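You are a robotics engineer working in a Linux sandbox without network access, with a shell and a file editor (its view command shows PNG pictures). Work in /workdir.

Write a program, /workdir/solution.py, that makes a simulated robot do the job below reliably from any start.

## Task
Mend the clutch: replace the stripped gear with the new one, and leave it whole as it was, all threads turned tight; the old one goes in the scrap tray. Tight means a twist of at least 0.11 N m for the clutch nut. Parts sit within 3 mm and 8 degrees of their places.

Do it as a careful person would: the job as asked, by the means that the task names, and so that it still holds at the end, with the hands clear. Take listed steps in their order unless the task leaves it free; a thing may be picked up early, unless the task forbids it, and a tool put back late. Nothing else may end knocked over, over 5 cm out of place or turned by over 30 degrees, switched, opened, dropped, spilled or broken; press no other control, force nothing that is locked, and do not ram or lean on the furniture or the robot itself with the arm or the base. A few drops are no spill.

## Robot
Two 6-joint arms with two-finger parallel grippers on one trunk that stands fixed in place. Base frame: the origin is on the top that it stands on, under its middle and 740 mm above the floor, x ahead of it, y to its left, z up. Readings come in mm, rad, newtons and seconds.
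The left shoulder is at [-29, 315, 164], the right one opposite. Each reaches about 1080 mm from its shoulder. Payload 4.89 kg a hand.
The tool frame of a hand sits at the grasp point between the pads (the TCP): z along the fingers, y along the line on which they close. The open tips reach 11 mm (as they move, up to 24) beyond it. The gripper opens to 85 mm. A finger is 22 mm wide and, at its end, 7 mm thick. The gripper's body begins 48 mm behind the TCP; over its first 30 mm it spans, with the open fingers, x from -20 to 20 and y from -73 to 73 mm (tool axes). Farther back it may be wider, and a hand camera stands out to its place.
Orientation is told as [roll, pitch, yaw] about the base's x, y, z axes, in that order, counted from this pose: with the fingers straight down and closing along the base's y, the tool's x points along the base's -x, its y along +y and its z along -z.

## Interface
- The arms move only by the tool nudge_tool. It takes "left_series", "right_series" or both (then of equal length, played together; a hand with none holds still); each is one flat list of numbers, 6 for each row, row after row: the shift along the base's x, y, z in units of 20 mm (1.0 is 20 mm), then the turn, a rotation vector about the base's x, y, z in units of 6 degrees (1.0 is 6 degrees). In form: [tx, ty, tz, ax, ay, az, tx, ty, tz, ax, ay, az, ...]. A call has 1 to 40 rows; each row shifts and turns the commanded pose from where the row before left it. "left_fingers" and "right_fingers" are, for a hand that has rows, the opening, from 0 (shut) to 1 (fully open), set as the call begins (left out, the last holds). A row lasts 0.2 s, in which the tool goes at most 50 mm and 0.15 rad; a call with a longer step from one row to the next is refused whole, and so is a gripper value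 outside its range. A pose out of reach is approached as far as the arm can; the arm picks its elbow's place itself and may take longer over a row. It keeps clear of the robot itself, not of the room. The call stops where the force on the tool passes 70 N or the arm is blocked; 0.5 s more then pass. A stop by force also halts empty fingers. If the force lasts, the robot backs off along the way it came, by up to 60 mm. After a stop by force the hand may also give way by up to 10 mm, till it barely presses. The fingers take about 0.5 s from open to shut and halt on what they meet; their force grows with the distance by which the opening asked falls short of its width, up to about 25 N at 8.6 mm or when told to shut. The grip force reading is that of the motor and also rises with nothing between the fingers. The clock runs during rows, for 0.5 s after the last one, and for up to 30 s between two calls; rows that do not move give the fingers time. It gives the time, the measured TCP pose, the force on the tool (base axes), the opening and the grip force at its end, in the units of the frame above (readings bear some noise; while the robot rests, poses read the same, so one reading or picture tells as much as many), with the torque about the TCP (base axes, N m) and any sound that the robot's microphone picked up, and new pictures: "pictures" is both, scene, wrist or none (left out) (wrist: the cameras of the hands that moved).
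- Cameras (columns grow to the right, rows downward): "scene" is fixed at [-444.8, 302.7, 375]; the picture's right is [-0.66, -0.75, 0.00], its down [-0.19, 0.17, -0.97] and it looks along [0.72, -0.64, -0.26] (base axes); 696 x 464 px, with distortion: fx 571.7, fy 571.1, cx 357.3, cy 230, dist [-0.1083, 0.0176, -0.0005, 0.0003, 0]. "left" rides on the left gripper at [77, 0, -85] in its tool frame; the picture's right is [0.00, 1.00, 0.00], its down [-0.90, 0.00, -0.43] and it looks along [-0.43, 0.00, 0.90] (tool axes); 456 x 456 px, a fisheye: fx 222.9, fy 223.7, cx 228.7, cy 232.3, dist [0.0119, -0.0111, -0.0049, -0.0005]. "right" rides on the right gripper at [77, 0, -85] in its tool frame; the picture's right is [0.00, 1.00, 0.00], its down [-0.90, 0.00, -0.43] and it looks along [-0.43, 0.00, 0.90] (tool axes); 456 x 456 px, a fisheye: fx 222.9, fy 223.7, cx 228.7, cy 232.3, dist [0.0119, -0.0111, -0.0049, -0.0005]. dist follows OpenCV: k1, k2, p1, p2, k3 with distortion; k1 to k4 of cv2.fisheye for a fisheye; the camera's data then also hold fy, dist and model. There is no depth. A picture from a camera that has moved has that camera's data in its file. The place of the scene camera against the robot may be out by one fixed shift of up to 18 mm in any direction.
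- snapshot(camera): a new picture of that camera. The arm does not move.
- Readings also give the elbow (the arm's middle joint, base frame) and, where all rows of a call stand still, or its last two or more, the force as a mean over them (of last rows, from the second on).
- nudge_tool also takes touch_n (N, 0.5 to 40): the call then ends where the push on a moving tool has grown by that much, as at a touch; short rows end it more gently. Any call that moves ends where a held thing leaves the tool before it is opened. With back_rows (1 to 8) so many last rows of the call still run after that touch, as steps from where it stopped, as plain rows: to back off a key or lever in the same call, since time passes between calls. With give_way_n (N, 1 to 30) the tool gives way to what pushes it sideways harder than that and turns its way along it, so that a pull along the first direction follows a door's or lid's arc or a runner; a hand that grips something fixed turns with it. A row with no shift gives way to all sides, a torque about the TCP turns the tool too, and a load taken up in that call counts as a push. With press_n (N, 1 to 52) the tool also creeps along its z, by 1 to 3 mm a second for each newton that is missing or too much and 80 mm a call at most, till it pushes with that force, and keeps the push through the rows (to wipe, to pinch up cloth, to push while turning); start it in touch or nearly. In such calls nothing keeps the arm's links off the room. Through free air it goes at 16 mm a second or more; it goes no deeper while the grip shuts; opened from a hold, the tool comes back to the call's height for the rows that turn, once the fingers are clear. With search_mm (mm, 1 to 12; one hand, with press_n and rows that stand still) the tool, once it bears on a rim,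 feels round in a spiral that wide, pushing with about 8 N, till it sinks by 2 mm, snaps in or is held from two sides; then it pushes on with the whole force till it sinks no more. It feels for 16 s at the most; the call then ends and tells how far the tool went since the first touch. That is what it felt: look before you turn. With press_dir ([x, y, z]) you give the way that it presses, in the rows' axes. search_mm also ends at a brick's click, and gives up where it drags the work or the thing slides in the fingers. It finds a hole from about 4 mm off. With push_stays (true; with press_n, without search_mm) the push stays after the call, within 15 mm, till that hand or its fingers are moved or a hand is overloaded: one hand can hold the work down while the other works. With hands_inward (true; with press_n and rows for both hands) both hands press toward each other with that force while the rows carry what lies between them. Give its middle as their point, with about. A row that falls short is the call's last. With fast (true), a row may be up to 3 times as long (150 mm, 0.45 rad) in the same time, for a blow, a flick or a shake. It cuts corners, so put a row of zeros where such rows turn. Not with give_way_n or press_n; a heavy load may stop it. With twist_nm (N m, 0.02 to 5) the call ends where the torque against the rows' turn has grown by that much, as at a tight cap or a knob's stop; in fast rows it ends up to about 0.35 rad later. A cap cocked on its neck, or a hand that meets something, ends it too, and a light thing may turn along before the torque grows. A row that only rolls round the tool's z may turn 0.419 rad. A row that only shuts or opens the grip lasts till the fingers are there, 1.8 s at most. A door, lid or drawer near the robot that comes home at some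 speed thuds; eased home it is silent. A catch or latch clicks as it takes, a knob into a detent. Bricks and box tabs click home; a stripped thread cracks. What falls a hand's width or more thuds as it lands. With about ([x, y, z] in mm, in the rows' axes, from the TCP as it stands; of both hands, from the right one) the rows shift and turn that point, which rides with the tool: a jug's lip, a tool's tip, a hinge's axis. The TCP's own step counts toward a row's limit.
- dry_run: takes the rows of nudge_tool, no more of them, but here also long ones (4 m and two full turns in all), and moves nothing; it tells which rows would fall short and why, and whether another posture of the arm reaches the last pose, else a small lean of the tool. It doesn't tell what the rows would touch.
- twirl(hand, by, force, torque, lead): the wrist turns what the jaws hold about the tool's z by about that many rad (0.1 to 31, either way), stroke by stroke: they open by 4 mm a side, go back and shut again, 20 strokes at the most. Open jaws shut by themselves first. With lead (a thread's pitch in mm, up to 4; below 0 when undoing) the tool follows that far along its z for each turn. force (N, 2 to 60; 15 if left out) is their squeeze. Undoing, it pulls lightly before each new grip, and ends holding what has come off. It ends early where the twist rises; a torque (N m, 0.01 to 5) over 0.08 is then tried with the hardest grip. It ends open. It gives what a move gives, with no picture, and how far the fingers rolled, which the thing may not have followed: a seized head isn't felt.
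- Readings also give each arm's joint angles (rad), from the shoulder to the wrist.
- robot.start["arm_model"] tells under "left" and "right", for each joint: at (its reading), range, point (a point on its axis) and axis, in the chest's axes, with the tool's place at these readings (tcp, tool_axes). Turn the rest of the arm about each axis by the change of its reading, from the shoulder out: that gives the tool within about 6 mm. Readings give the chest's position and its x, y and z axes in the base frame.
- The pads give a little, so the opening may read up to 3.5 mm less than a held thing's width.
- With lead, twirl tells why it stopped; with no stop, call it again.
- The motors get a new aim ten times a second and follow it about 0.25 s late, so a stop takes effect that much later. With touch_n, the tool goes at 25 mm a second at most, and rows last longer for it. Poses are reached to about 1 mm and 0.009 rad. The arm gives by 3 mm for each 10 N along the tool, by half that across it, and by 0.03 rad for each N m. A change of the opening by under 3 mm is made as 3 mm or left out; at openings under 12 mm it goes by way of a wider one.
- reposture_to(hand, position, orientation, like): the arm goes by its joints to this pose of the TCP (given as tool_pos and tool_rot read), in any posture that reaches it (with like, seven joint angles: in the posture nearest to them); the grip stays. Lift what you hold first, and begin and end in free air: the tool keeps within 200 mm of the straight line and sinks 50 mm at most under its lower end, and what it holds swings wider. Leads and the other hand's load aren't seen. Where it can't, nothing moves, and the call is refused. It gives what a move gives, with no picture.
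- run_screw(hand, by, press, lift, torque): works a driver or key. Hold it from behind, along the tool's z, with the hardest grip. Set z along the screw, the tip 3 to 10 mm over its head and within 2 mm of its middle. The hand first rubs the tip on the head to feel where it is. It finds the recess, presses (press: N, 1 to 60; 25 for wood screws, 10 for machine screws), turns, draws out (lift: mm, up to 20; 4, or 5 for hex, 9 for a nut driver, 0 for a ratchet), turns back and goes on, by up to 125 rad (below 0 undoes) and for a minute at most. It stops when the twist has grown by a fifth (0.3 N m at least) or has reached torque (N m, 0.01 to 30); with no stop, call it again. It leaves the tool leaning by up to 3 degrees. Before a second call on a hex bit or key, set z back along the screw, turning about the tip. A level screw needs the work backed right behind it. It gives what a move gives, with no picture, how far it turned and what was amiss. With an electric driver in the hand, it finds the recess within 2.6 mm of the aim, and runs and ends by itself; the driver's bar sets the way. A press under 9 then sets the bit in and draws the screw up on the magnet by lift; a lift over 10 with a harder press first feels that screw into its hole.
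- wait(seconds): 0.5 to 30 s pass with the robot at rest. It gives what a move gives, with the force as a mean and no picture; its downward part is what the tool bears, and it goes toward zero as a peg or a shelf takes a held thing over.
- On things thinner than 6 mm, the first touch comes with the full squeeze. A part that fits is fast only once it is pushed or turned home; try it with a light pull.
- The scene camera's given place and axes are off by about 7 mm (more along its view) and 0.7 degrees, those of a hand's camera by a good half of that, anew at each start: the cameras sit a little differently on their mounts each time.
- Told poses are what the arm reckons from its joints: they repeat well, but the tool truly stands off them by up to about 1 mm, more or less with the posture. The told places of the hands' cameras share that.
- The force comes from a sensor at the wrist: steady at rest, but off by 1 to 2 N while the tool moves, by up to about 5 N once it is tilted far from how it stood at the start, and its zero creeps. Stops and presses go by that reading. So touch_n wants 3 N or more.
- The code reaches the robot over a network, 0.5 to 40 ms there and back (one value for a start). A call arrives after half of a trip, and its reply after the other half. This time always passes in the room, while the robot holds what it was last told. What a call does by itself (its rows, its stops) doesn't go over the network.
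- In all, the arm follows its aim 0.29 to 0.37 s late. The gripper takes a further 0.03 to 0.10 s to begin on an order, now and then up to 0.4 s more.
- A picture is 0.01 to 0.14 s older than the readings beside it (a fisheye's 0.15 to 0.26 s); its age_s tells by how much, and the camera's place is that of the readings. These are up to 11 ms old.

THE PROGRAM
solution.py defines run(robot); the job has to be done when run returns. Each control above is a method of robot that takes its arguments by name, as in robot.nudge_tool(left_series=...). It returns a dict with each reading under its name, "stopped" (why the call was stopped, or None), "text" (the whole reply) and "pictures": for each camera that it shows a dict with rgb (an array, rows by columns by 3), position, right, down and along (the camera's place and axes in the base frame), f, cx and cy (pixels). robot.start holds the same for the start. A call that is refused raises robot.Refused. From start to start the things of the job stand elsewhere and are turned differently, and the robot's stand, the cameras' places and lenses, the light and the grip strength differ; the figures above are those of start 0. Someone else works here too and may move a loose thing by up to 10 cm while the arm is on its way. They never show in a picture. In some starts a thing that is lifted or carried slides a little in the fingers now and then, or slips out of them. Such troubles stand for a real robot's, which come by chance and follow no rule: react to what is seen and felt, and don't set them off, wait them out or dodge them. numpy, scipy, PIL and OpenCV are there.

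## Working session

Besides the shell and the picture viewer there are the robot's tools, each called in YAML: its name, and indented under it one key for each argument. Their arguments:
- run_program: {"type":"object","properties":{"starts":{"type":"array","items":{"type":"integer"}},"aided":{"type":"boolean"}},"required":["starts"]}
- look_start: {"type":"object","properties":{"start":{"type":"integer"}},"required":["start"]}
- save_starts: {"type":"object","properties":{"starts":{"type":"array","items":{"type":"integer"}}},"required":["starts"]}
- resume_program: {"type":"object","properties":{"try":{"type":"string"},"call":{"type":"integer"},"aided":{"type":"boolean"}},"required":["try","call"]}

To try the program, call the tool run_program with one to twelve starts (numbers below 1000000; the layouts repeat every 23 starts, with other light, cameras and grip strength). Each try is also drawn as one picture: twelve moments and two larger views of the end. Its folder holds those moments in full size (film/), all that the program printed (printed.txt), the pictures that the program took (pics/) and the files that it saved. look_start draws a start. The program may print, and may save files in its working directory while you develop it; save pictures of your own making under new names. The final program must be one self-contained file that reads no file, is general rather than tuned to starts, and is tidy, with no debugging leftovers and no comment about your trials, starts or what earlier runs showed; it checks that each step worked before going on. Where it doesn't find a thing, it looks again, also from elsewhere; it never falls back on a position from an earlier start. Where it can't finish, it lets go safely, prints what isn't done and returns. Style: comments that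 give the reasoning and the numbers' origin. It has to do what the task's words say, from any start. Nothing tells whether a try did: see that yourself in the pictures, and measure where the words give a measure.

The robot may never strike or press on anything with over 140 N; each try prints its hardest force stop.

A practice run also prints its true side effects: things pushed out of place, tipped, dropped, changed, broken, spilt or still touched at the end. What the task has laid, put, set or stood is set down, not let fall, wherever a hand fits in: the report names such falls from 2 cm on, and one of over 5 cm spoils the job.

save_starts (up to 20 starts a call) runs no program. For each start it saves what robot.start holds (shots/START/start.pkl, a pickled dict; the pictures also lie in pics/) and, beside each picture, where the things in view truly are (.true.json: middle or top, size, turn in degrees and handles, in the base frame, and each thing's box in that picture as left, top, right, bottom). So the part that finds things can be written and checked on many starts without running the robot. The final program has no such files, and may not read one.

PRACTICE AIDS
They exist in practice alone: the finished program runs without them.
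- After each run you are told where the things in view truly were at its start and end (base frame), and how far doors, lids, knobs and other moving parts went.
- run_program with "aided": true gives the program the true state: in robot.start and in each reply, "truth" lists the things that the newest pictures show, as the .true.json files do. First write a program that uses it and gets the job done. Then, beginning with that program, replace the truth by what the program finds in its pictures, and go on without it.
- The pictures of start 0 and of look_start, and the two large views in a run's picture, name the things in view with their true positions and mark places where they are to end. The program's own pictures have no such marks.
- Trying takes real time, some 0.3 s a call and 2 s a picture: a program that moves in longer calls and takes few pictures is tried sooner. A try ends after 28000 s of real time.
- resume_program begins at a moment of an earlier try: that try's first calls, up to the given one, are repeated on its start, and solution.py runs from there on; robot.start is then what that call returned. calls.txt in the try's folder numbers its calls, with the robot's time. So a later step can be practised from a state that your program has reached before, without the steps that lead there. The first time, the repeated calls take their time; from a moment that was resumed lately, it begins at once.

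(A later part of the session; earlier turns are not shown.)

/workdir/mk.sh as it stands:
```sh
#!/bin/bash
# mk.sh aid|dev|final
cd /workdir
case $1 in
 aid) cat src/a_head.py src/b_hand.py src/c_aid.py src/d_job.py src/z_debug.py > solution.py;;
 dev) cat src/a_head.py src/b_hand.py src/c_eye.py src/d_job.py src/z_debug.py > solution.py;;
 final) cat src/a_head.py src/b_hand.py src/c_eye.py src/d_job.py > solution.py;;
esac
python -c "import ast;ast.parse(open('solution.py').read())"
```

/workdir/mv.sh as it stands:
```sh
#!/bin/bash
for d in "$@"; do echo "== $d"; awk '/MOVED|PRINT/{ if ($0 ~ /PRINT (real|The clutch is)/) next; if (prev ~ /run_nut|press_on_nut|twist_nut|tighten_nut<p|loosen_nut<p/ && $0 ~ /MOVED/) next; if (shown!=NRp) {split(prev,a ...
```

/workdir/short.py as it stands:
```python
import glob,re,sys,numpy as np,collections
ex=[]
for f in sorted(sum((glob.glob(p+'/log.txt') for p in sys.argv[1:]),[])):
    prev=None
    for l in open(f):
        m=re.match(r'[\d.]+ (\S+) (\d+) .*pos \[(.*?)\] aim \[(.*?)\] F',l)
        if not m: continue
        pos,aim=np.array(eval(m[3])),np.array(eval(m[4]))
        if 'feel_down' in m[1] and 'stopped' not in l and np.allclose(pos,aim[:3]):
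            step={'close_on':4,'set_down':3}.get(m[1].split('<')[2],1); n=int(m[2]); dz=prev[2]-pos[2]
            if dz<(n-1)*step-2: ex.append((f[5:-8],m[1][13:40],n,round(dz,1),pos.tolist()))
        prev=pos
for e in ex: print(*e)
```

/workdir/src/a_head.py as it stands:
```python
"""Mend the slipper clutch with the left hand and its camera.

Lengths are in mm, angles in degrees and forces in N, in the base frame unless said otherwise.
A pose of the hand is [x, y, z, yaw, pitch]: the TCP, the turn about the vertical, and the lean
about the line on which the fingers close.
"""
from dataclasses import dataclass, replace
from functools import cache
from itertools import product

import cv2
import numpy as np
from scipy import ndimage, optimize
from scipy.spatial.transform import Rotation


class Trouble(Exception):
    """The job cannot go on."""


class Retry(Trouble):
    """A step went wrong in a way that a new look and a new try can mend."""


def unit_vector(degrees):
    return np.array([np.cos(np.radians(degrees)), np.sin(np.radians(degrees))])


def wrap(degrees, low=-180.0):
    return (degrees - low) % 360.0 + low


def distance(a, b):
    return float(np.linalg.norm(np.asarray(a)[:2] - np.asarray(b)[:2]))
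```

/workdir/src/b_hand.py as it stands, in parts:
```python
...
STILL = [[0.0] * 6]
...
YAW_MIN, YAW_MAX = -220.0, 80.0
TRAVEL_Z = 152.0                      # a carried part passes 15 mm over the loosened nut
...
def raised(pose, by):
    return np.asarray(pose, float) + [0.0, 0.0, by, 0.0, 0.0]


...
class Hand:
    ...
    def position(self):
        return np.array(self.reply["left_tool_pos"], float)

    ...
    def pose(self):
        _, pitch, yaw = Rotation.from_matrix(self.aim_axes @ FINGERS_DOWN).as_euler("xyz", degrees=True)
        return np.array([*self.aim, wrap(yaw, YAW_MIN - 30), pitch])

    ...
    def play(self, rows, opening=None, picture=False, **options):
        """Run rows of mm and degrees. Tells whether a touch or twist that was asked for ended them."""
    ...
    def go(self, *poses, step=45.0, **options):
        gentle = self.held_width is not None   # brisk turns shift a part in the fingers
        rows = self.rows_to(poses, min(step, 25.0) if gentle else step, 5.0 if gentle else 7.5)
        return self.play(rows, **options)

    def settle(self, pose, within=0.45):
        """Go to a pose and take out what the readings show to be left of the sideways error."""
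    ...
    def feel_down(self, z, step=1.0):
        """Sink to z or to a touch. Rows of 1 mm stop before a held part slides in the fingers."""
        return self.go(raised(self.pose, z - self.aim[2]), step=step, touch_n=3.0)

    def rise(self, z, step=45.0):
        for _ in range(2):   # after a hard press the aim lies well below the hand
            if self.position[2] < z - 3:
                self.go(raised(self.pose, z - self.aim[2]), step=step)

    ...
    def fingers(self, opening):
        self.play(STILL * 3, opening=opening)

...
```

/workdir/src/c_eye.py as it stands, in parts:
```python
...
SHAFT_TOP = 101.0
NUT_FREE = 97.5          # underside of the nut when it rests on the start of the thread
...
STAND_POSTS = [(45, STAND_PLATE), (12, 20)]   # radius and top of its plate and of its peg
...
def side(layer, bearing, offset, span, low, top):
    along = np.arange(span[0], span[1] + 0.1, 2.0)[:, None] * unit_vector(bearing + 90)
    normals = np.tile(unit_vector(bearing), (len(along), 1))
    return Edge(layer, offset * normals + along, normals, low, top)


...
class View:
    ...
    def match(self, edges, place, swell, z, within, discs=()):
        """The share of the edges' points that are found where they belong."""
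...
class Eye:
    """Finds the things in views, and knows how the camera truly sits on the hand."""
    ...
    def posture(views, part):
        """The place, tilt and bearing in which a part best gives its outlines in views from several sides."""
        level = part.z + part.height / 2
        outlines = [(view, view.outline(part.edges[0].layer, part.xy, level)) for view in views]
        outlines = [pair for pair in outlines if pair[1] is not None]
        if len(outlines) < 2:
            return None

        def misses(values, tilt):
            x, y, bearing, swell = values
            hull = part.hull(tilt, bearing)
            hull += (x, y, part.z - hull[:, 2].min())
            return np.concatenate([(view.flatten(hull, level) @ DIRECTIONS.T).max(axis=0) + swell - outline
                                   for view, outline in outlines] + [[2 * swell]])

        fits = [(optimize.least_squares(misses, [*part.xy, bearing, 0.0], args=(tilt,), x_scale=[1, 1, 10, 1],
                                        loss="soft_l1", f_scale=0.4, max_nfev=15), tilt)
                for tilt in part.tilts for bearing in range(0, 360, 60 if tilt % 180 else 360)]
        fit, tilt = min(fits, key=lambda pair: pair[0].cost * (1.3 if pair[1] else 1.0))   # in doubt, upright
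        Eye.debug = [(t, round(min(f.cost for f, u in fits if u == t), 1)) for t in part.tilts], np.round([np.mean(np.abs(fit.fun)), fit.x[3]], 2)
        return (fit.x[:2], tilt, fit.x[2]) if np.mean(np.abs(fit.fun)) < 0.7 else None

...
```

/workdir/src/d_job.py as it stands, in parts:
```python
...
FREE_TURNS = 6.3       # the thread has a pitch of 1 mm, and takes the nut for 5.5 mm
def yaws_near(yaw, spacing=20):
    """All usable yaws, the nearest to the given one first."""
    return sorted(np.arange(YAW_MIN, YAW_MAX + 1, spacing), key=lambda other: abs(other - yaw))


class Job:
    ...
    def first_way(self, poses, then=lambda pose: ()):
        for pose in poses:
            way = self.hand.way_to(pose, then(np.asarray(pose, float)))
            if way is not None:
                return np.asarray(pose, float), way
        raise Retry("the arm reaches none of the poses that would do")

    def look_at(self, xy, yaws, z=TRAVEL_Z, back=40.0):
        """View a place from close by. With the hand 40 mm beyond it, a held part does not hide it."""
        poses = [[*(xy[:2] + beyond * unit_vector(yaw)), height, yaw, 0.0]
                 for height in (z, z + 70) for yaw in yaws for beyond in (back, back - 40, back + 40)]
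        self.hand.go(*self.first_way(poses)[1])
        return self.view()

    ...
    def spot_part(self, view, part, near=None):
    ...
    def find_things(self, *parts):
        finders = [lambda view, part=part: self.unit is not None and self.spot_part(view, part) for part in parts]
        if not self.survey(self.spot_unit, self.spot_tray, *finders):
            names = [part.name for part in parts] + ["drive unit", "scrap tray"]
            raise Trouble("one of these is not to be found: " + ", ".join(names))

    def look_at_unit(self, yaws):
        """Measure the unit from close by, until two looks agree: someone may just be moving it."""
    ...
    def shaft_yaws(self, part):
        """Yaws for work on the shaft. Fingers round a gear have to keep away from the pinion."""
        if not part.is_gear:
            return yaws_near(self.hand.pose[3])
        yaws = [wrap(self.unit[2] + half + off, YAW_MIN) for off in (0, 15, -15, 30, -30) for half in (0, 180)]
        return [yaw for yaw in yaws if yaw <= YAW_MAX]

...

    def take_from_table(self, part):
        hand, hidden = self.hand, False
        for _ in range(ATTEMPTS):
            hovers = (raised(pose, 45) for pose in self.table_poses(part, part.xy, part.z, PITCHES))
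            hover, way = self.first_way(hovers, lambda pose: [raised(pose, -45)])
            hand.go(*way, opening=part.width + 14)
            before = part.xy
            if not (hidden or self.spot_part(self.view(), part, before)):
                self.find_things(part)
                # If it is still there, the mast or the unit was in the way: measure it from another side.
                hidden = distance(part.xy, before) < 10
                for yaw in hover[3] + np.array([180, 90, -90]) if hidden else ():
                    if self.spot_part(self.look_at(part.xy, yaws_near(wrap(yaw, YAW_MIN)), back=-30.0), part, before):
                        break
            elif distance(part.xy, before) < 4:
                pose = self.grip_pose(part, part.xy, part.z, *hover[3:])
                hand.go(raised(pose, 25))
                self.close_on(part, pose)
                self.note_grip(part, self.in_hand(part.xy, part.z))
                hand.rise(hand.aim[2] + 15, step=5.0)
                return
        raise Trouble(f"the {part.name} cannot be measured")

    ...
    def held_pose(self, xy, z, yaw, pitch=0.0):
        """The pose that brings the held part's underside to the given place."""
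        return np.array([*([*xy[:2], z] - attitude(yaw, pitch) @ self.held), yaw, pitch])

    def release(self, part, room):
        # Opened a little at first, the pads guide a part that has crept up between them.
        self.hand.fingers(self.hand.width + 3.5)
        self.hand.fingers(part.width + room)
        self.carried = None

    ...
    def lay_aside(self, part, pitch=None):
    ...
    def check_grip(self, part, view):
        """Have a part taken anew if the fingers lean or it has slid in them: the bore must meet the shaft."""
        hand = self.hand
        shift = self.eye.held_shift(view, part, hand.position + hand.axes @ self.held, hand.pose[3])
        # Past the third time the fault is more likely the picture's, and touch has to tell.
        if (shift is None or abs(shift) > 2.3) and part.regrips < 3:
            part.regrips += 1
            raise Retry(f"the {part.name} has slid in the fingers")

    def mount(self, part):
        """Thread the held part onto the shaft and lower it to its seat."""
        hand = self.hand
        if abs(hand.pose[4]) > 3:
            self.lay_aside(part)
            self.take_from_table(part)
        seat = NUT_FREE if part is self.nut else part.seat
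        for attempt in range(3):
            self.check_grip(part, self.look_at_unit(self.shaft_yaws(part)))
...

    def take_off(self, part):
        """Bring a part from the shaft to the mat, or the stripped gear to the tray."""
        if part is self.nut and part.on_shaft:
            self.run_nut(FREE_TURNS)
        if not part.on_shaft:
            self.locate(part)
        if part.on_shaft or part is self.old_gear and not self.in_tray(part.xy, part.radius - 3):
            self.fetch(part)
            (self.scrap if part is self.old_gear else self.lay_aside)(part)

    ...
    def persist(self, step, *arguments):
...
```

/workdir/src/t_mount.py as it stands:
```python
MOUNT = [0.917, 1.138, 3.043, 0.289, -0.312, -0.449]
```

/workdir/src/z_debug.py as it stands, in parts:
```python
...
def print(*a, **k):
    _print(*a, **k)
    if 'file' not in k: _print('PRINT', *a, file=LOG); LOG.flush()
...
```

run_program:
  starts: [55,54,60,61,62,63,64,65,66,67,68,69]
  aided: true

```text
start 55: the program ran to its end; ended at 559 s after 407 calls; force stops 0; side effects: none; picture: runs/033_start55/film.png
truly, at the start (base frame, mm): drive unit middle [138.0, -167.0, 51.0], turned -27.0 degrees; new gear middle [150.0, -300.0, 17.0], turned -74.0 degrees; pressure plate middle [140.0, -168.0, 71.0], turned -27.0 degrees; clutch spring middle [140.0, -168.0, 85.0], turned -27.0 degrees; clutch nut middle [140.0, -168.0, 98.0], turned -27.0 degrees; stripped gear middle [140.0, -168.0, 62.0], turned -27.0 degrees; scrap tray top [150.0, -25.0, 4.0], turned -90.0 degrees; leaflet middle [352.0, -239.0, 133.0], turned -86.0 degrees; scrap tray middle [150.0, -25.0, 11.0], turned -90.0 degrees; gear stand middle [150.0, -300.0, 9.0], turned -74.0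 degrees
truly, at the end (base frame, mm): drive unit middle [140.0, -171.0, 51.0], turned -29.0 degrees; new gear middle [142.0, -172.0, 61.0], turned -108.0 degrees; pressure plate middle [142.0, -172.0, 71.0], turned -8.0 degrees; clutch spring middle [143.0, -172.0, 85.0], turned -113.0 degrees; clutch nut middle [142.0, -172.0, 98.0], turned 56.0 degrees; stripped gear middle [150.0, -27.0, 8.0], turned 5.0 degrees; scrap tray top [150.0, -25.0, 4.0], turned -90.0 degrees; leaflet middle [352.0, -239.0, 133.0], turned -86.0 degrees; gear stand middle [150.0, -300.0, 9.0], turned -74.0 degrees; scrap tray middle [150.0, -25.0, 11.0], turned -90.0 degrees
The clutch is mended.

start 54: the program ran to its end; ended at 715 s after 560 calls; force stops 0; side effects: none; picture: runs/033_start54/film.png
truly, at the start (base frame, mm): drive unit middle [5.0, -154.0, 51.0], turned -70.0 degrees; new gear middle [30.0, -270.0, 17.0], turned -101.0 degrees; pressure plate middle [5.0, -155.0, 71.0], turned -70.0 degrees; clutch nut middle [5.0, -155.0, 98.0], turned -70.0 degrees; stripped gear middle [5.0, -155.0, 62.0], turned -70.0 degrees; scrap tray top [205.0, -205.0, 4.0], turned -158.0 degrees; leaflet middle [379.0, -240.0, 133.0], turned -90.0 degrees; scrap tray middle [205.0, -205.0, 11.0], turned -158.0 degrees; yellow plug middle [130.0, 203.0, 5.0], turned -90.0 degrees
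truly, at the end (base frame, mm): drive unit middle [5.0, -153.0, 51.0], turned -70.0 degrees; new gear middle [6.0, -155.0, 61.0], turned 139.0 degrees; pressure plate middle [6.0, -155.0, 71.0], turned -79.0 degrees; clutch nut middle [6.0, -155.0, 98.0], turned 24.0 degrees; stripped gear middle [206.0, -206.0, 8.0], turned 6.0 degrees; scrap tray top [205.0, -205.0, 4.0], turned -158.0 degrees; leaflet middle [379.0, -240.0, 133.0], turned -90.0 degrees; scrap tray middle [205.0, -205.0, 11.0], turned -158.0 degrees; gear stand middle [30.0, -270.0, 9.0], turned -101.0 degrees
The clutch is mended.

start 60: the program ran to its end; ended at 542 s after 416 calls; force stops 0; side effects: none; picture: runs/033_start60/film.png
truly, at the start (base frame, mm): drive unit middle [266.0, -194.0, 51.0], turned -116.0 degrees; new gear middle [173.0, -331.0, 17.0], turned -101.0 degrees; pressure plate middle [265.0, -196.0, 71.0], turned -116.0 degrees; clutch spring middle [265.0, -196.0, 85.0], turned -116.0 degrees; clutch nut middle [265.0, -196.0, 98.0], turned -116.0 degrees; stripped gear middle [265.0, -196.0, 62.0], turned -116.0 degrees; scrap tray top [200.0, -25.0, 4.0], turned -90.0 degrees; leaflet middle [431.0, -164.0, 133.0], turned -90.0 degrees; scrap tray middle [200.0, -25.0, 11.0], turned -90.0 degrees; gear stand middle [173.0, -331.0, 9.0], turned -101.0 degrees
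truly, at the end (base frame, mm): drive unit middle [269.0, -197.0, 51.0], turned -116.0 degrees; new gear middle [268.0, -199.0, 61.0], turned -41.0 degrees; pressure plate middle [268.0, -198.0, 71.0], turned -129.0 degrees; clutch nut middle [268.0, -199.0, 98.0], turned -49.0 degrees; stripped gear middle [200.0, -25.0, 8.0], turned -175.0 degrees; scrap tray top [200.0, -25.0, 4.0], turned -90.0 degrees; leaflet middle [431.0, -164.0, 133.0], turned -90.0 degrees; scrap tray middle [200.0, -25.0, 11.0], turned -90.0 degrees; gear stand middle [173.0, -331.0, 9.0], turned -101.0 degrees
The clutch is mended.

start 61: the program ran to its end; ended at 550 s after 404 calls; force stops 0; side effects: none; picture: runs/033_start61/film.png
truly, at the start (base frame, mm): drive unit middle [266.0, -177.0, 51.0], turned -74.0 degrees; new gear middle [255.0, -300.0, 17.0], turned -86.0 degrees; pressure plate middle [267.0, -179.0, 71.0], turned -74.0 degrees; clutch spring middle [267.0, -179.0, 85.0], turned -74.0 degrees; clutch nut middle [267.0, -179.0, 98.0], turned -74.0 degrees; stripped gear middle [267.0, -179.0, 62.0], turned -74.0 degrees; scrap tray top [110.0, -182.0, 4.0], turned -167.0 degrees; leaflet middle [430.0, -186.0, 133.0], turned -90.0 degrees; gear stand middle [255.0, -300.0, 9.0], turned -86.0 degrees
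truly, at the end (base frame, mm): drive unit middle [268.0, -183.0, 51.0], turned -78.0 degrees; new gear middle [268.0, -185.0, 61.0], turned -154.0 degrees; pressure plate middle [268.0, -185.0, 71.0], turned -97.0 degrees; clutch nut middle [268.0, -185.0, 98.0], turned 3.0 degrees; stripped gear middle [110.0, -182.0, 8.0], turned 5.0 degrees; scrap tray top [110.0, -182.0, 4.0], turned -167.0 degrees; leaflet middle [430.0, -186.0, 133.0], turned -90.0 degrees; scrap tray middle [110.0, -182.0, 11.0], turned -167.0 degrees; gear stand middle [255.0, -300.0, 9.0], turned -86.0 degrees
The clutch is mended.

start 62: the program ran to its end; ended at 619 s after 449 calls; force stops 0; side effects: none; picture: runs/033_start62/film.png
truly, at the start (base frame, mm): drive unit middle [83.0, -141.0, 51.0], turned -101.0 degrees; new gear middle [216.0, -352.0, 17.0], turned -113.0 degrees; pressure plate middle [82.0, -143.0, 71.0], turned -101.0 degrees; clutch spring middle [82.0, -143.0, 85.0], turned -101.0 degrees; clutch nut middle [82.0, -143.0, 98.0], turned -101.0 degrees; stripped gear middle [82.0, -143.0, 62.0], turned -101.0 degrees; scrap tray top [205.0, -220.0, 4.0], turned 57.0 degrees; leaflet middle [407.0, -196.0, 133.0], turned -93.0 degrees; gear stand middle [216.0, -352.0, 9.0], turned -113.0 degrees; scrap tray middle [205.0, -220.0, 11.0], turned 57.0 degrees; yellow plug middle [180.0, 253.0, 5.0], turned -90.0 degrees
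truly, at the end (base frame, mm): drive unit middle [83.0, -141.0, 51.0], turned -103.0 degrees; new gear middle [83.0, -142.0, 61.0], turned -47.0 degrees; pressure plate middle [83.0, -142.0, 71.0], turned -78.0 degrees; clutch spring middle [83.0, -142.0, 85.0], turned 134.0 degrees; clutch nut middle [83.0, -143.0, 98.0], turned -46.0 degrees; stripped gear middle [205.0, -220.0, 8.0], turned 176.0 degrees; scrap tray top [205.0, -220.0, 4.0], turned 57.0 degrees; leaflet middle [407.0, -196.0, 133.0], turned -93.0 degrees; scrap tray middle [205.0, -220.0, 11.0], turned 57.0 degrees; gear stand middle [216.0, -351.0, 9.0], turned -113.0 degrees
the pressure plate has slid in the fingers; trying again
the fingers did not find the pressure plate; trying again
The clutch is mended.

start 63: the program ran to its end; ended at 574 s after 440 calls; force stops 0; side effects: none; picture: runs/033_start63/film.png
truly, at the start (base frame, mm): drive unit middle [289.0, -310.0, 51.0], turned -88.0 degrees; new gear middle [151.0, -313.0, 17.0], turned -100.0 degrees; pressure plate middle [289.0, -312.0, 71.0], turned -88.0 degrees; clutch spring middle [289.0, -312.0, 85.0], turned -88.0 degrees; clutch nut middle [289.0, -312.0, 98.0], turned -88.0 degrees; stripped gear middle [289.0, -312.0, 62.0], turned -88.0 degrees; scrap tray top [173.0, -171.0, 4.0], turned -111.0 degrees; leaflet middle [429.0, -190.0, 133.0], turned -90.0 degrees; scrap tray middle [173.0, -171.0, 11.0], turned -111.0 degrees
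truly, at the end (base frame, mm): drive unit middle [294.0, -317.0, 51.0], turned -85.0 degrees; new gear middle [295.0, -319.0, 61.0], turned 170.0 degrees; pressure plate middle [295.0, -319.0, 71.0], turned -70.0 degrees; clutch spring middle [294.0, -319.0, 85.0], turned -65.0 degrees; clutch nut middle [294.0, -319.0, 98.0], turned -40.0 degrees; stripped gear middle [173.0, -172.0, 8.0], turned 4.0 degrees; scrap tray top [173.0, -171.0, 4.0], turned -111.0 degrees; scrap tray middle [173.0, -171.0, 11.0], turned -111.0 degrees; leaflet middle [429.0, -190.0, 133.0], turned -90.0 degrees; gear stand middle [151.0, -313.0, 9.0], turned -100.0 degrees
The clutch is mended.

start 64: the program ran to its end; ended at 558 s after 413 calls; force stops 0; side effects: none; picture: runs/033_start64/film.png
truly, at the start (base frame, mm): drive unit middle [103.0, -195.0, 51.0], turned -42.0 degrees; new gear middle [146.0, -307.0, 17.0], turned -83.0 degrees; pressure plate middle [104.0, -197.0, 71.0], turned -42.0 degrees; clutch spring middle [104.0, -197.0, 85.0], turned -42.0 degrees; clutch nut middle [104.0, -197.0, 98.0], turned -42.0 degrees; stripped gear middle [104.0, -197.0, 62.0], turned -42.0 degrees; scrap tray top [200.0, -25.0, 4.0], turned -90.0 degrees; leaflet middle [398.0, -162.0, 133.0], turned -89.0 degrees; scrap tray middle [200.0, -25.0, 11.0], turned -90.0 degrees
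truly, at the end (base frame, mm): drive unit middle [101.0, -199.0, 51.0], turned -41.0 degrees; new gear middle [103.0, -200.0, 61.0], turned -25.0 degrees; pressure plate middle [103.0, -200.0, 71.0], turned -48.0 degrees; clutch spring middle [103.0, -201.0, 85.0], turned -68.0 degrees; clutch nut middle [102.0, -200.0, 98.0], turned 78.0 degrees; stripped gear middle [200.0, -25.0, 8.0], turned 5.0 degrees; scrap tray top [200.0, -25.0, 4.0], turned -90.0 degrees; leaflet middle [398.0, -162.0, 133.0], turned -89.0 degrees; gear stand middle [147.0, -308.0, 9.0], turned -83.0 degrees; scrap tray middle [200.0, -25.0, 11.0], turned -90.0 degrees
The clutch is mended.

start 65: the program ran to its end; ended at 547 s after 405 calls; force stops 0; side effects: none; picture: runs/033_start65/film.png
truly, at the start (base frame, mm): drive unit middle [71.0, -187.0, 51.0], turned -77.0 degrees; new gear middle [198.0, -332.0, 17.0], turned -64.0 degrees; pressure plate middle [71.0, -189.0, 71.0], turned -77.0 degrees; clutch nut middle [71.0, -189.0, 98.0], turned -77.0 degrees; stripped gear middle [71.0, -189.0, 62.0], turned -77.0 degrees; scrap tray top [200.0, -25.0, 4.0], turned -90.0 degrees; leaflet middle [406.0, -81.0, 133.0], turned -85.0 degrees; scrap tray middle [200.0, -25.0, 11.0], turned -90.0 degrees
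truly, at the end (base frame, mm): drive unit middle [71.0, -194.0, 51.0], turned -77.0 degrees; new gear middle [72.0, -196.0, 61.0], turned -152.0 degrees; pressure plate middle [72.0, -195.0, 71.0], turned -73.0 degrees; clutch nut middle [72.0, -196.0, 98.0], turned -2.0 degrees; stripped gear middle [200.0, -25.0, 8.0], turned 5.0 degrees; scrap tray top [200.0, -25.0, 4.0], turned -90.0 degrees; leaflet middle [406.0, -81.0, 133.0], turned -85.0 degrees; scrap tray middle [200.0, -25.0, 11.0], turned -90.0 degrees; gear stand middle [198.0, -332.0, 9.0], turned -64.0 degrees
The clutch is mended.

start 66: the program ran to its end; ended at 554 s after 406 calls; force stops 0; side effects: none; picture: runs/033_start66/film.png
truly, at the start (base frame, mm): drive unit middle [262.0, -116.0, 51.0], turned -120.0 degrees; new gear middle [199.0, -336.0, 17.0], turned -127.0 degrees; pressure plate middle [261.0, -118.0, 71.0], turned -120.0 degrees; clutch spring middle [261.0, -118.0, 85.0], turned -120.0 degrees; clutch nut middle [261.0, -118.0, 98.0], turned -120.0 degrees; stripped gear middle [261.0, -118.0, 62.0], turned -120.0 degrees; scrap tray top [122.0, -145.0, 4.0], turned -178.0 degrees; leaflet middle [429.0, -190.0, 133.0], turned -90.0 degrees; scrap tray middle [122.0, -145.0, 11.0], turned -178.0 degrees; gear stand middle [199.0, -336.0, 9.0], turned -127.0 degrees
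truly, at the end (base frame, mm): drive unit middle [266.0, -120.0, 51.0], turned -120.0 degrees; new gear middle [265.0, -122.0, 61.0], turned -72.0 degrees; pressure plate middle [265.0, -122.0, 71.0], turned -125.0 degrees; clutch spring middle [265.0, -122.0, 85.0], turned -108.0 degrees; clutch nut middle [265.0, -122.0, 98.0], turned -64.0 degrees; stripped gear middle [124.0, -146.0, 8.0], turned -175.0 degrees; scrap tray top [122.0, -145.0, 4.0], turned -178.0 degrees; leaflet middle [429.0, -190.0, 133.0], turned -90.0 degrees; scrap tray middle [122.0, -145.0, 11.0], turned -178.0 degrees; gear stand middle [199.0, -336.0, 9.0], turned -127.0 degrees
The clutch is mended.

start 67: the program ran to its end; ended at 561 s after 403 calls; force stops 0; side effects: none; picture: runs/033_start67/film.png
truly, at the start (base frame, mm): drive unit middle [243.0, -163.0, 51.0], turned -65.0 degrees; new gear middle [257.0, -293.0, 17.0], turned -64.0 degrees; pressure plate middle [244.0, -165.0, 71.0], turned -65.0 degrees; clutch spring middle [244.0, -165.0, 85.0], turned -65.0 degrees; clutch nut middle [244.0, -165.0, 98.0], turned -65.0 degrees; stripped gear middle [244.0, -165.0, 62.0], turned -65.0 degrees; scrap tray top [94.0, -222.0, 4.0], turned 20.0 degrees; leaflet middle [420.0, -178.0, 133.0], turned -92.0 degrees; gear stand middle [257.0, -293.0, 9.0], turned -64.0 degrees
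truly, at the end (base frame, mm): drive unit middle [246.0, -163.0, 51.0], turned -61.0 degrees; new gear middle [247.0, -164.0, 61.0], turned -131.0 degrees; pressure plate middle [247.0, -164.0, 71.0], turned -67.0 degrees; clutch nut middle [247.0, -165.0, 98.0], turned 16.0 degrees; stripped gear middle [95.0, -222.0, 8.0], turned 4.0 degrees; scrap tray top [94.0, -222.0, 4.0], turned 20.0 degrees; leaflet middle [420.0, -178.0, 133.0], turned -92.0 degrees; scrap tray middle [94.0, -222.0, 11.0], turned 20.0 degrees; gear stand middle [257.0, -293.0, 9.0], turned -64.0 degrees
The clutch is mended.

start 68: the program ran to its end; ended at 551 s after 410 calls; force stops 0; side effects: none; picture: runs/033_start68/film.png
truly, at the start (base frame, mm): drive unit middle [62.0, -178.0, 51.0], turned -40.0 degrees; new gear middle [208.0, -378.0, 17.0], turned -107.0 degrees; pressure plate middle [63.0, -180.0, 71.0], turned -40.0 degrees; clutch nut middle [63.0, -180.0, 98.0], turned -40.0 degrees; stripped gear middle [63.0, -180.0, 62.0], turned -40.0 degrees; scrap tray top [219.0, -136.0, 4.0], turned 174.0 degrees; leaflet middle [425.0, -229.0, 133.0], turned -88.0 degrees; scrap tray middle [219.0, -136.0, 11.0], turned 174.0 degrees
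truly, at the end (base frame, mm): drive unit middle [62.0, -176.0, 51.0], turned -40.0 degrees; new gear middle [64.0, -177.0, 61.0], turned -122.0 degrees; pressure plate middle [64.0, -177.0, 71.0], turned -36.0 degrees; clutch spring middle [64.0, -177.0, 85.0], turned -31.0 degrees; clutch nut middle [64.0, -178.0, 98.0], turned -86.0 degrees; stripped gear middle [220.0, -135.0, 8.0], turned 4.0 degrees; scrap tray top [219.0, -136.0, 4.0], turned 173.0 degrees; scrap tray middle [219.0, -136.0, 11.0], turned 173.0 degrees; leaflet middle [425.0, -229.0, 133.0], turned -88.0 degrees; gear stand middle [208.0, -378.0, 9.0], turned -107.0 degrees
The clutch is mended.

start 69: the program ran to its end; ended at 595 s after 483 calls; force stops 0; side effects: none; picture: runs/033_start69/film.png
truly, at the start (base frame, mm): drive unit middle [109.0, -219.0, 51.0], turned -76.0 degrees; new gear middle [155.0, -342.0, 17.0], turned -84.0 degrees; pressure plate middle [109.0, -221.0, 71.0], turned -76.0 degrees; clutch spring middle [109.0, -221.0, 85.0], turned -76.0 degrees; clutch nut middle [109.0, -221.0, 98.0], turned -76.0 degrees; stripped gear middle [109.0, -221.0, 62.0], turned -76.0 degrees; scrap tray top [200.0, -25.0, 4.0], turned -90.0 degrees; leaflet middle [382.0, -156.0, 133.0], turned -87.0 degrees; scrap tray middle [200.0, -25.0, 11.0], turned -90.0 degrees
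truly, at the end (base frame, mm): drive unit middle [110.0, -220.0, 51.0], turned -76.0 degrees; new gear middle [110.0, -222.0, 61.0], turned -15.0 degrees; pressure plate middle [110.0, -222.0, 71.0], turned -102.0 degrees; clutch spring middle [111.0, -222.0, 85.0], turned -79.0 degrees; clutch nut middle [110.0, -222.0, 98.0], turned 14.0 degrees; stripped gear middle [200.0, -24.0, 8.0], turned 5.0 degrees; scrap tray top [200.0, -25.0, 4.0], turned -90.0 degrees; leaflet middle [382.0, -156.0, 133.0], turned -87.0 degrees; scrap tray middle [200.0, -25.0, 11.0], turned -90.0 degrees; gear stand middle [155.0, -342.0, 9.0], turned -84.0 degrees
The clutch is mended.
```

```bash
cd /workdir && N=12 ./mv.sh runs/033_* | cut -c1-140 | grep -v "^  @"; python short.py 'runs/033_*'; grep -h "= twist_nut" runs/03[013]_*/log.txt | awk '{print $3}' | sort -n | uniq -c | awk '{printf "%s:%s ",$2,$1}'; echo; for d in runs/03[013]_*; do grep "= twist_nut" $d/log.txt | tail -1 | awk '{printf "%s ",$3}'; done
```

```text
== runs/033_start54
      MOVED drive unit [5, -154, 51] -> [5, -154, 56] rel [5, 1.6, 68.4] -> [5.3, 1.7, 69.1] tilt 0 0 yaw -70 -70
      MOVED drive unit [5, -154, 56] -> [27, -165, 59] rel [5.3, 1.7, 69.1] -> [5.1, 2.1, 69.2] tilt 0 0 yaw -70 -71
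      MOVED drive unit [27, -165, 59] -> [27, -165, 51] rel [5.1, 2.1, 69.2] -> [4.5, 1.8, 68.3] tilt 0 0 yaw -71 -71
      MOVED clutch spring [5, -155, 85] -> [30, -170, 85] rel [196, 23.7, 244.2] -> [41.2, 0.2, 66.9] tilt 0 0 yaw -70 -64
      MOVED drive unit [32, -170, 51] -> [31, -170, 57] rel [4.6, -1.8, 68.9] -> [4.6, -1.9, 68.9] tilt 0 0 yaw -64 -64
      MOVED drive unit [31, -170, 57] -> [4, -153, 58] rel [4.6, -1.9, 68.9] -> [4.1, -1.7, 68.8] tilt 0 1 yaw -64 -70
== runs/033_start55
      MOVED clutch nut [30, -190, 7] -> [31, -191, 7] rel [1, 1.3, 19.7] -> [0.7, -0.1, 19.7] tilt 0 3 yaw 79 80
      MOVED clutch nut [140, -169, 113] -> [140, -169, 104] rel [0.5, -0.2, 18.9] -> [0.8, 0.3, 19.3] tilt 3 0 yaw 85 85
== runs/033_start60
      MOVED pressure plate [119, -190, 7] -> [109, -186, 7] rel [-47.3, -140.1, 145] -> [-0.9, -11.8, 67.8] tilt 0 0 yaw -117 -117
      MOVED pressure plate [109, -186, 7] -> [35, -157, 7] rel [-0.9, -11.8, 67.8] -> [-5.8, -91.2, 67.7] tilt 0 0 yaw -117 -119
      MOVED clutch nut [190, -160, 7] -> [190, -160, 7] rel [1.3, 0.2, 19.9] -> [1.3, 0.4, 18.7] tilt 0 3 yaw -9 -10
      MOVED clutch nut [268, -198, 113] -> [267, -199, 104] rel [1.4, 0.5, 18.4] -> [2.2, -0.3, 18.7] tilt 3 0 yaw -15 -15
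== runs/033_start61
== runs/033_start62
      MOVED pressure plate [251, -100, 22] -> [77, -181, 132] rel [-0.4, 0.2, 22.2] -> [-0.6, -0.3, 19.7] tilt 0 0 yaw -98 -85
PRINT the pressure plate has slid in the fingers; trying again
      MOVED pressure plate [181, 0, 7] -> [211, -50, 7] rel [-0.8, -0.6, 68.3] -> [-23.9, -53.4, 48.3] tilt 0 1 yaw -85 -82
      MOVED pressure plate [211, -50, 7] -> [214, -55, 7] rel [-23.9, -53.4, 48.3] -> [-26, -58.1, 22.8] tilt 1 0 yaw -82 -82
PRINT the fingers did not find the pressure plate; trying again
== runs/033_start63
== runs/033_start64
== runs/033_start65
      MOVED clutch spring [71, -189, 85] -> [71, -193, 85] rel [131.3, -8.3, 243] -> [40.7, 0.4, 66.4] tilt 0 0 yaw -77 -74
== runs/033_start66
      MOVED clutch spring [264, -121, 107] -> [264, -120, 100] rel [0.2, -0.2, 18.8] -> [-0, 0, 18.1] tilt 2 6 yaw -113 -107
      MOVED clutch spring [264, -120, 100] -> [264, -120, 90] rel [-0, 0, 18.1] -> [-0.8, 0.1, 18] tilt 6 3 yaw -107 -107
      MOVED clutch spring [264, -120, 90] -> [264, -120, 85] rel [-0.8, 0.1, 18] -> [-0.7, -0.2, 17.4] tilt 3 0 yaw -107 -107
== runs/033_start67
      MOVED clutch spring [246, -166, 85] -> [248, -164, 85] rel [0.9, 0.7, 39.4] -> [2, -2, 39.3] tilt 1 0 yaw 0 -1
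== runs/033_start68
      MOVED clutch spring [64, -178, 113] -> [63, -178, 103] rel [2.3, -0.3, 19] -> [1.8, -0.3, 18.7] tilt 0 9 yaw -30 -30
      MOVED clutch spring [63, -178, 103] -> [63, -178, 90] rel [1.8, -0.3, 18.7] -> [1.6, 0.2, 18.3] tilt 9 5 yaw -30 -31
      MOVED clutch spring [63, -178, 90] -> [63, -178, 85] rel [1.6, 0.2, 18.3] -> [1.7, 0.3, 17.2] tilt 5 0 yaw -31 -31
== runs/033_start69
      MOVED pressure plate [109, -220, 112] -> [109, -220, 106] rel [0.2, -0.6, 22.9] -> [0.2, -0.5, 22.7] tilt 0 4 yaw -104 -102
      MOVED pressure plate [109, -220, 75] -> [109, -220, 72] rel [0.3, -0.3, 23.1] -> [0.5, -0.4, 22] tilt 4 0 yaw -102 -101
      MOVED clutch spring [109, -221, 89] -> [109, -221, 86] rel [0.7, 0.2, 19.5] -> [0.6, 0.3, 17] tilt 1 0 yaw -79 -79
-0.01:4 -0.0:1 0.0:3 0.01:6 0.02:12 0.03:2 0.04:7 0.05:1 0.11:1 0.15:1 0.17:1 0.18:6 0.19:7 0.2:8 0.21:2 0.22:6 0.23:1 0.24:3 0.26:1 
0.19 0.19 0.17 0.18 0.2 0.19 0.22 0.18 0.24 0.24 0.19 0.26 0.2 0.19 0.22 0.21 0.18 0.2 0.18 0.2 0.02 0.22 0.18 0.2 0.2 0.19 0.24 0.22 0.2 0.19 0.2 0.22 0.21 0.23 0.22 0.18 
```

```bash
cd /workdir && for f in runs/0[123]*/log.txt; do awk -v F=${f:5:11} '/PRINT the part slipped/{print F, p, "|", m; m=""} /MOVED/{split($0,a,"rel"); t=$0; sub(/.*tilt/,"tilt",t); sub(/yaw.*/,"",t); m=a[1] t; sub(/ *MOVED /,"",m); next} /^[0-9]/{m=""; p=$2; match($0,/pos \[[^]]*\]/); p=substr(p,1,34) " " substr($0,RSTART,RLENGTH)}' $f; done | sed 's/\.0//g' | cut -c1-170
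```

```text
023_start0/ go<rise<take_from_shaft<take_off pos [109.5, -220.7, 136.6] | stripped gear [108, -222, 62] -> [108, -221, 81] tilt 0 0 
023_start30 go<look_at<look_at_unit<mount pos [199.5, -249.6, 149.9] | clutch spring [200, -249, 22] -> [200, -249, 7] tilt 0 0 
024_start0/ go<set_down<lay_aside<take_off pos [19.9, -199.4, 51.4] | clutch spring [110, -219, 114] -> [19, -200, 7] tilt 0 0 
031_start47 go<set_down<lay_aside<take_off pos [70.1, -129.7, 51.3] | clutch spring [139, -211, 115] -> [72, -131, 7] tilt 1 0 
031_start49 go<set_down<lay_aside<take_off pos [199.4, -70.1, 51.2] | clutch nut [204, -180, 115] -> [199, -69, 7] tilt 0 0 
031_start50 go<rise<mount<put_on pos [254.5, -165.3, 139.2] | 
031_start57 go<feel_down<set_down<lay_aside pos [240, -250.2, 38.4] | clutch spring [240, -249, 32] -> [240, -251, 7] tilt 0 0 
```

```bash
cd /workdir && grep -n " 33[0-9]\.[0-9]" runs/031_start55/calls.txt | cut -c1-90 | head -5; grep "= calibrate" runs/031_start55/log.txt; grep "= touch_nut" runs/031_start55/log.txt
cat > src/t_hid.py <<'E'
def run(robot):
    job = Job(robot)
    job.eye.mount, job.eye.calibrated = np.array(MOUNT), True
    job.stand = [(150., -300., r, t) for r, t in STAND_POSTS]
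    job.new_gear.on_shaft = True
    for p, xy in ((job.old_gear, (150., -26.)), (job.plate, (40., -150.)), (job.spring, (181., -120.)), (job.nut, (39., -200.))):
        p.on_shaft = False; p.xy = np.array(xy)
    job.old_gear.z = 4.; job.nut_top = NUTTOP; job.turns = FREE_TURNS
    job.hand.fingers(30); job.hand.rise(TRAVEL_Z); job.find_things()
    job.persist(job.put_on, job.plate)
    job.persist(job.put_on, job.spring)
    job.nut.on_shaft, job.nut.xy = True, None   # pretend that it was mounted
    job.persist(job.tighten_nut)
    print('done')
E
python - <<'E'
import pickle,re
v=pickle.load(open('/workdir/runs/031_start55/view020.pkl','rb'))
t=re.search(r'= touch_nut (\S+)',open('/workdir/runs/031_start55/log.txt').read())[1]
open('/workdir/src/t_mount.py','w').write(f"MOUNT = {v['mount'].round(3).tolist()}\nNUTTOP = {t}\n")
E
cat src/a_head.py src/b_hand.py src/c_eye.py src/d_job.py src/z_debug.py src/t_mount.py src/t_hid.py > solution.py
```

```text
243:243 330.5 s nudge_tool
244:244 332.0 s nudge_tool
245:245 334.5 s nudge_tool
246:246 334.5 s dry_run
247:247 336.8 s nudge_tool
   = calibrate [140.45, -167.84, -26.79] [3.8, 0.3, 2.8, -0.6, -0.7, 0.0]
   = touch_nut 128.2
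```

resume_program:
  try: "031_start55"
  call: 245
  aided: true

```text
start 55: the program ran to its end; ended at 658 s after 347 calls; force stops 0; side effects: none; picture: runs/034_start55/film.png
truly, at the start (base frame, mm): drive unit middle [138.0, -167.0, 51.0], turned -27.0 degrees; new gear middle [150.0, -300.0, 17.0], turned -74.0 degrees; pressure plate middle [140.0, -168.0, 71.0], turned -27.0 degrees; clutch spring middle [140.0, -168.0, 85.0], turned -27.0 degrees; clutch nut middle [140.0, -168.0, 98.0], turned -27.0 degrees; stripped gear middle [140.0, -168.0, 62.0], turned -27.0 degrees; scrap tray top [150.0, -25.0, 4.0], turned -90.0 degrees; leaflet middle [352.0, -239.0, 133.0], turned -86.0 degrees; scrap tray middle [150.0, -25.0, 11.0], turned -90.0 degrees; gear stand middle [150.0, -300.0, 9.0], turned -74.0 degrees
truly, at the end (base frame, mm): drive unit middle [140.0, -169.0, 51.0], turned -27.0 degrees; new gear middle [142.0, -169.0, 61.0], turned -107.0 degrees; pressure plate middle [142.0, -169.0, 71.0], turned 83.0 degrees; clutch spring middle [142.0, -169.0, 85.0], turned -149.0 degrees; clutch nut middle [142.0, -170.0, 98.0], turned 60.0 degrees; stripped gear middle [150.0, -26.0, 8.0], turned 5.0 degrees; scrap tray top [150.0, -25.0, 4.0], turned -90.0 degrees; gear stand middle [150.0, -301.0, 9.0], turned -74.0 degrees; scrap tray middle [150.0, -25.0, 11.0], turned -90.0 degrees; leaflet middle [352.0, -239.0, 133.0], turned -86.0 degrees
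the fingers did not find the nut; trying again
done
```

```bash
cd /workdir && python - <<'E'
import glob,re,numpy as np,collections,pickle
R=collections.defaultdict(list)
for f in sorted(glob.glob('runs/02[14]_*/log.txt')+glob.glob('runs/03[0134]_*/log.txt')):
    name=None;last=None
    for l in open(f):
        m=re.match(r'   = held_shift (\w+ \w+)',l)
        if m: name=m[1];continue
        m=re.match(r'[\d.]+ (\S+) .*pos \[(.*?)\] aim',l)
        if not m or not name: continue
        if 'release<mount' in m[1]:
            R[name].append((last[0],last[1],f[5:-8])); name=None
        last=(eval(m[2])[2],'stopped' in l or 'press_n' in l)
for k,a in R.items():
    print(k,len(a),'z',np.percentile([x[0] for x in a],[0,5,50,95,100]),'untouched',[x for x in a if not x[1]])
B=set()
for s in glob.glob('shots/*/start.pkl'):
    d=pickle.load(open(s,'rb')); B.add(tuple(np.round(d['arm_model']['right']['point'][0],0))+tuple(np.round(d['arm_model']['left']['point'][0],0))+tuple(np.round(d['chest position'],0)))
print(B)
E
```

```text
new gear 48 z [78.6   78.735 79.1   80.1   80.8  ] untouched []
pressure plate 48 z [93.6   93.7   94.1   94.765 94.9  ] untouched []
clutch spring 48 z [102.2   102.675 104.2   104.765 105.1  ] untouched []
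clutch nut 47 z [122.7 123.1 123.8 124.6 124.8] untouched []
{(np.float64(60.0), np.float64(-420.0), np.float64(0.0), np.float64(60.0), np.float64(420.0), np.float64(0.0), np.float64(0.0), np.float64(-0.0), np.float64(164.0))}
```

```bash
cd /workdir && python - <<'E'
def sub(f,a,b,n=1):
    s=open(f).read(); assert s.count(a)>=1,(f,a); assert n!=1 or s.count(a)==1,(f,a,s.count(a)); open(f,'w').write(s.replace(a,b))
A,H,E,J='src/a_head.py','src/b_hand.py','src/c_eye.py','src/d_job.py'
s=open(J).read(); a=s.index('    def mount(self'); b=s.index('    def take_off(')
open(J,'w').write(s[:a]+'''    def slide_down(self, part, level, seat):
        """Lower a held part from just over the shaft, and tell whether it is felt to land on its seat.

        The level is the height of the TCP less that of the part's underside.
        """
        hand = self.hand
        touched = hand.feel_down(level + SHAFT_TOP - 7)
        if touched and hand.position[2] > level + SHAFT_TOP - 2.8:
            # It stands on the chamfers: a light press lets it slide to the middle.
            hand.play(STILL * 5, press_n=6.0, give_way_n=1.0)
            if hand.position[2] > level + SHAFT_TOP - 2.5:
                return False
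        if part is not self.nut:
            hand.feel_down(level + seat + 4, step=2.0)
            touched = hand.feel_down(level + seat - 6)
        # A gear on the pinion's teeth would be 7 mm too high; a slide in the fingers makes up to 3.
        return touched and hand.position[2] < level + seat + 4.5

    def mount(self, part):
        """Thread the held part onto the shaft and leave it on its seat."""
        hand = self.hand
        if abs(hand.pose[4]) > 3:   # only upright fingers can follow the shaft
            self.lay_aside(part)
            self.take_from_table(part)
        seat = NUT_FREE if part is self.nut else part.seat
        for attempt in range(3):
            self.check_grip(part, self.look_at_unit(self.shaft_yaws(part)))
            # Each new attempt turns a gear by half a tooth, so that it meshes with the pinion.
            hovers = (self.held_pose(self.unit, SHAFT_TOP + 5, yaw - 3.5 * attempt) for yaw in self.shaft_yaws(part))
            hover, _ = self.first_way(hovers, lambda pose: [raised(pose, seat - SHAFT_TOP - 5)])
            hand.go(raised(hover, TRAVEL_Z - hover[2]))
            hand.settle(hover)
            if self.slide_down(part, hover[2] - SHAFT_TOP - 5, seat):
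                self.release(part, 10.0)
                part.on_shaft = True
                hand.rise(TRAVEL_Z, step=15.0)
                return
            hand.rise(TRAVEL_Z, step=5.0)
        raise Retry(f"the {part.name} did not go down the shaft")

'''+s[b:])
sub(J,'''        """Have a part taken anew if the fingers lean or it has slid in them: the bore must meet the shaft."""''',
'''        """Have a part taken anew if it has slid in the fingers by more than the chamfers can catch."""''')
sub(J,'''                for yaw in hover[3] + np.array([180, 90, -90]) if hidden else ():
                    if self.spot_part(self.look_at(part.xy, yaws_near(wrap(yaw, YAW_MIN)), back=-30.0), part, before):
                        break
''','''                if hidden:
                    self.measure_from_aside(part, hover[3])
''')
sub(J,'''    def take_from_table(self, part):
''','''    def measure_from_aside(self, part, blind_yaw):
        for turn in (180, 90, -90):
            view = self.look_at(part.xy, yaws_near(wrap(blind_yaw + turn, YAW_MIN)), back=-30.0)
            if self.spot_part(view, part, part.xy):
                return

    def take_from_table(self, part):
        """Hover 45 mm over a part, where the camera sees it between the fingers, measure it and grip it."""
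''')
sub(J,"# If it is still there, the mast or the unit was in the way: measure it from another side.","# If it is still there, the mast or the unit was in the camera's way.")
s=open(E).read(); a=s.index('        Eye.debug ='); b=s.index('\n',a)+1; open(E,'w').write(s[:a]+s[b:])
E
./mk.sh final; awk 'length>116{print FILENAME":"FNR": "length}' src/[abcd]_*.py | grep -v c_aid; wc -l solution.py; python -m pyflakes solution.py 2>&1 | head
```

```text
src/c_eye.py:235: 122
src/c_eye.py:289: 120
src/c_eye.py:309: 117
src/c_eye.py:353: 125
src/c_eye.py:417: 120
src/c_eye.py:423: 121
src/d_job.py:318: 121
src/d_job.py:385: 117
src/d_job.py:420: 128
src/d_job.py:451: 127
src/d_job.py:468: 117
src/d_job.py:604: 119
src/d_job.py:665: 117
1368 solution.py
python3.13: No module named pyflakes
```

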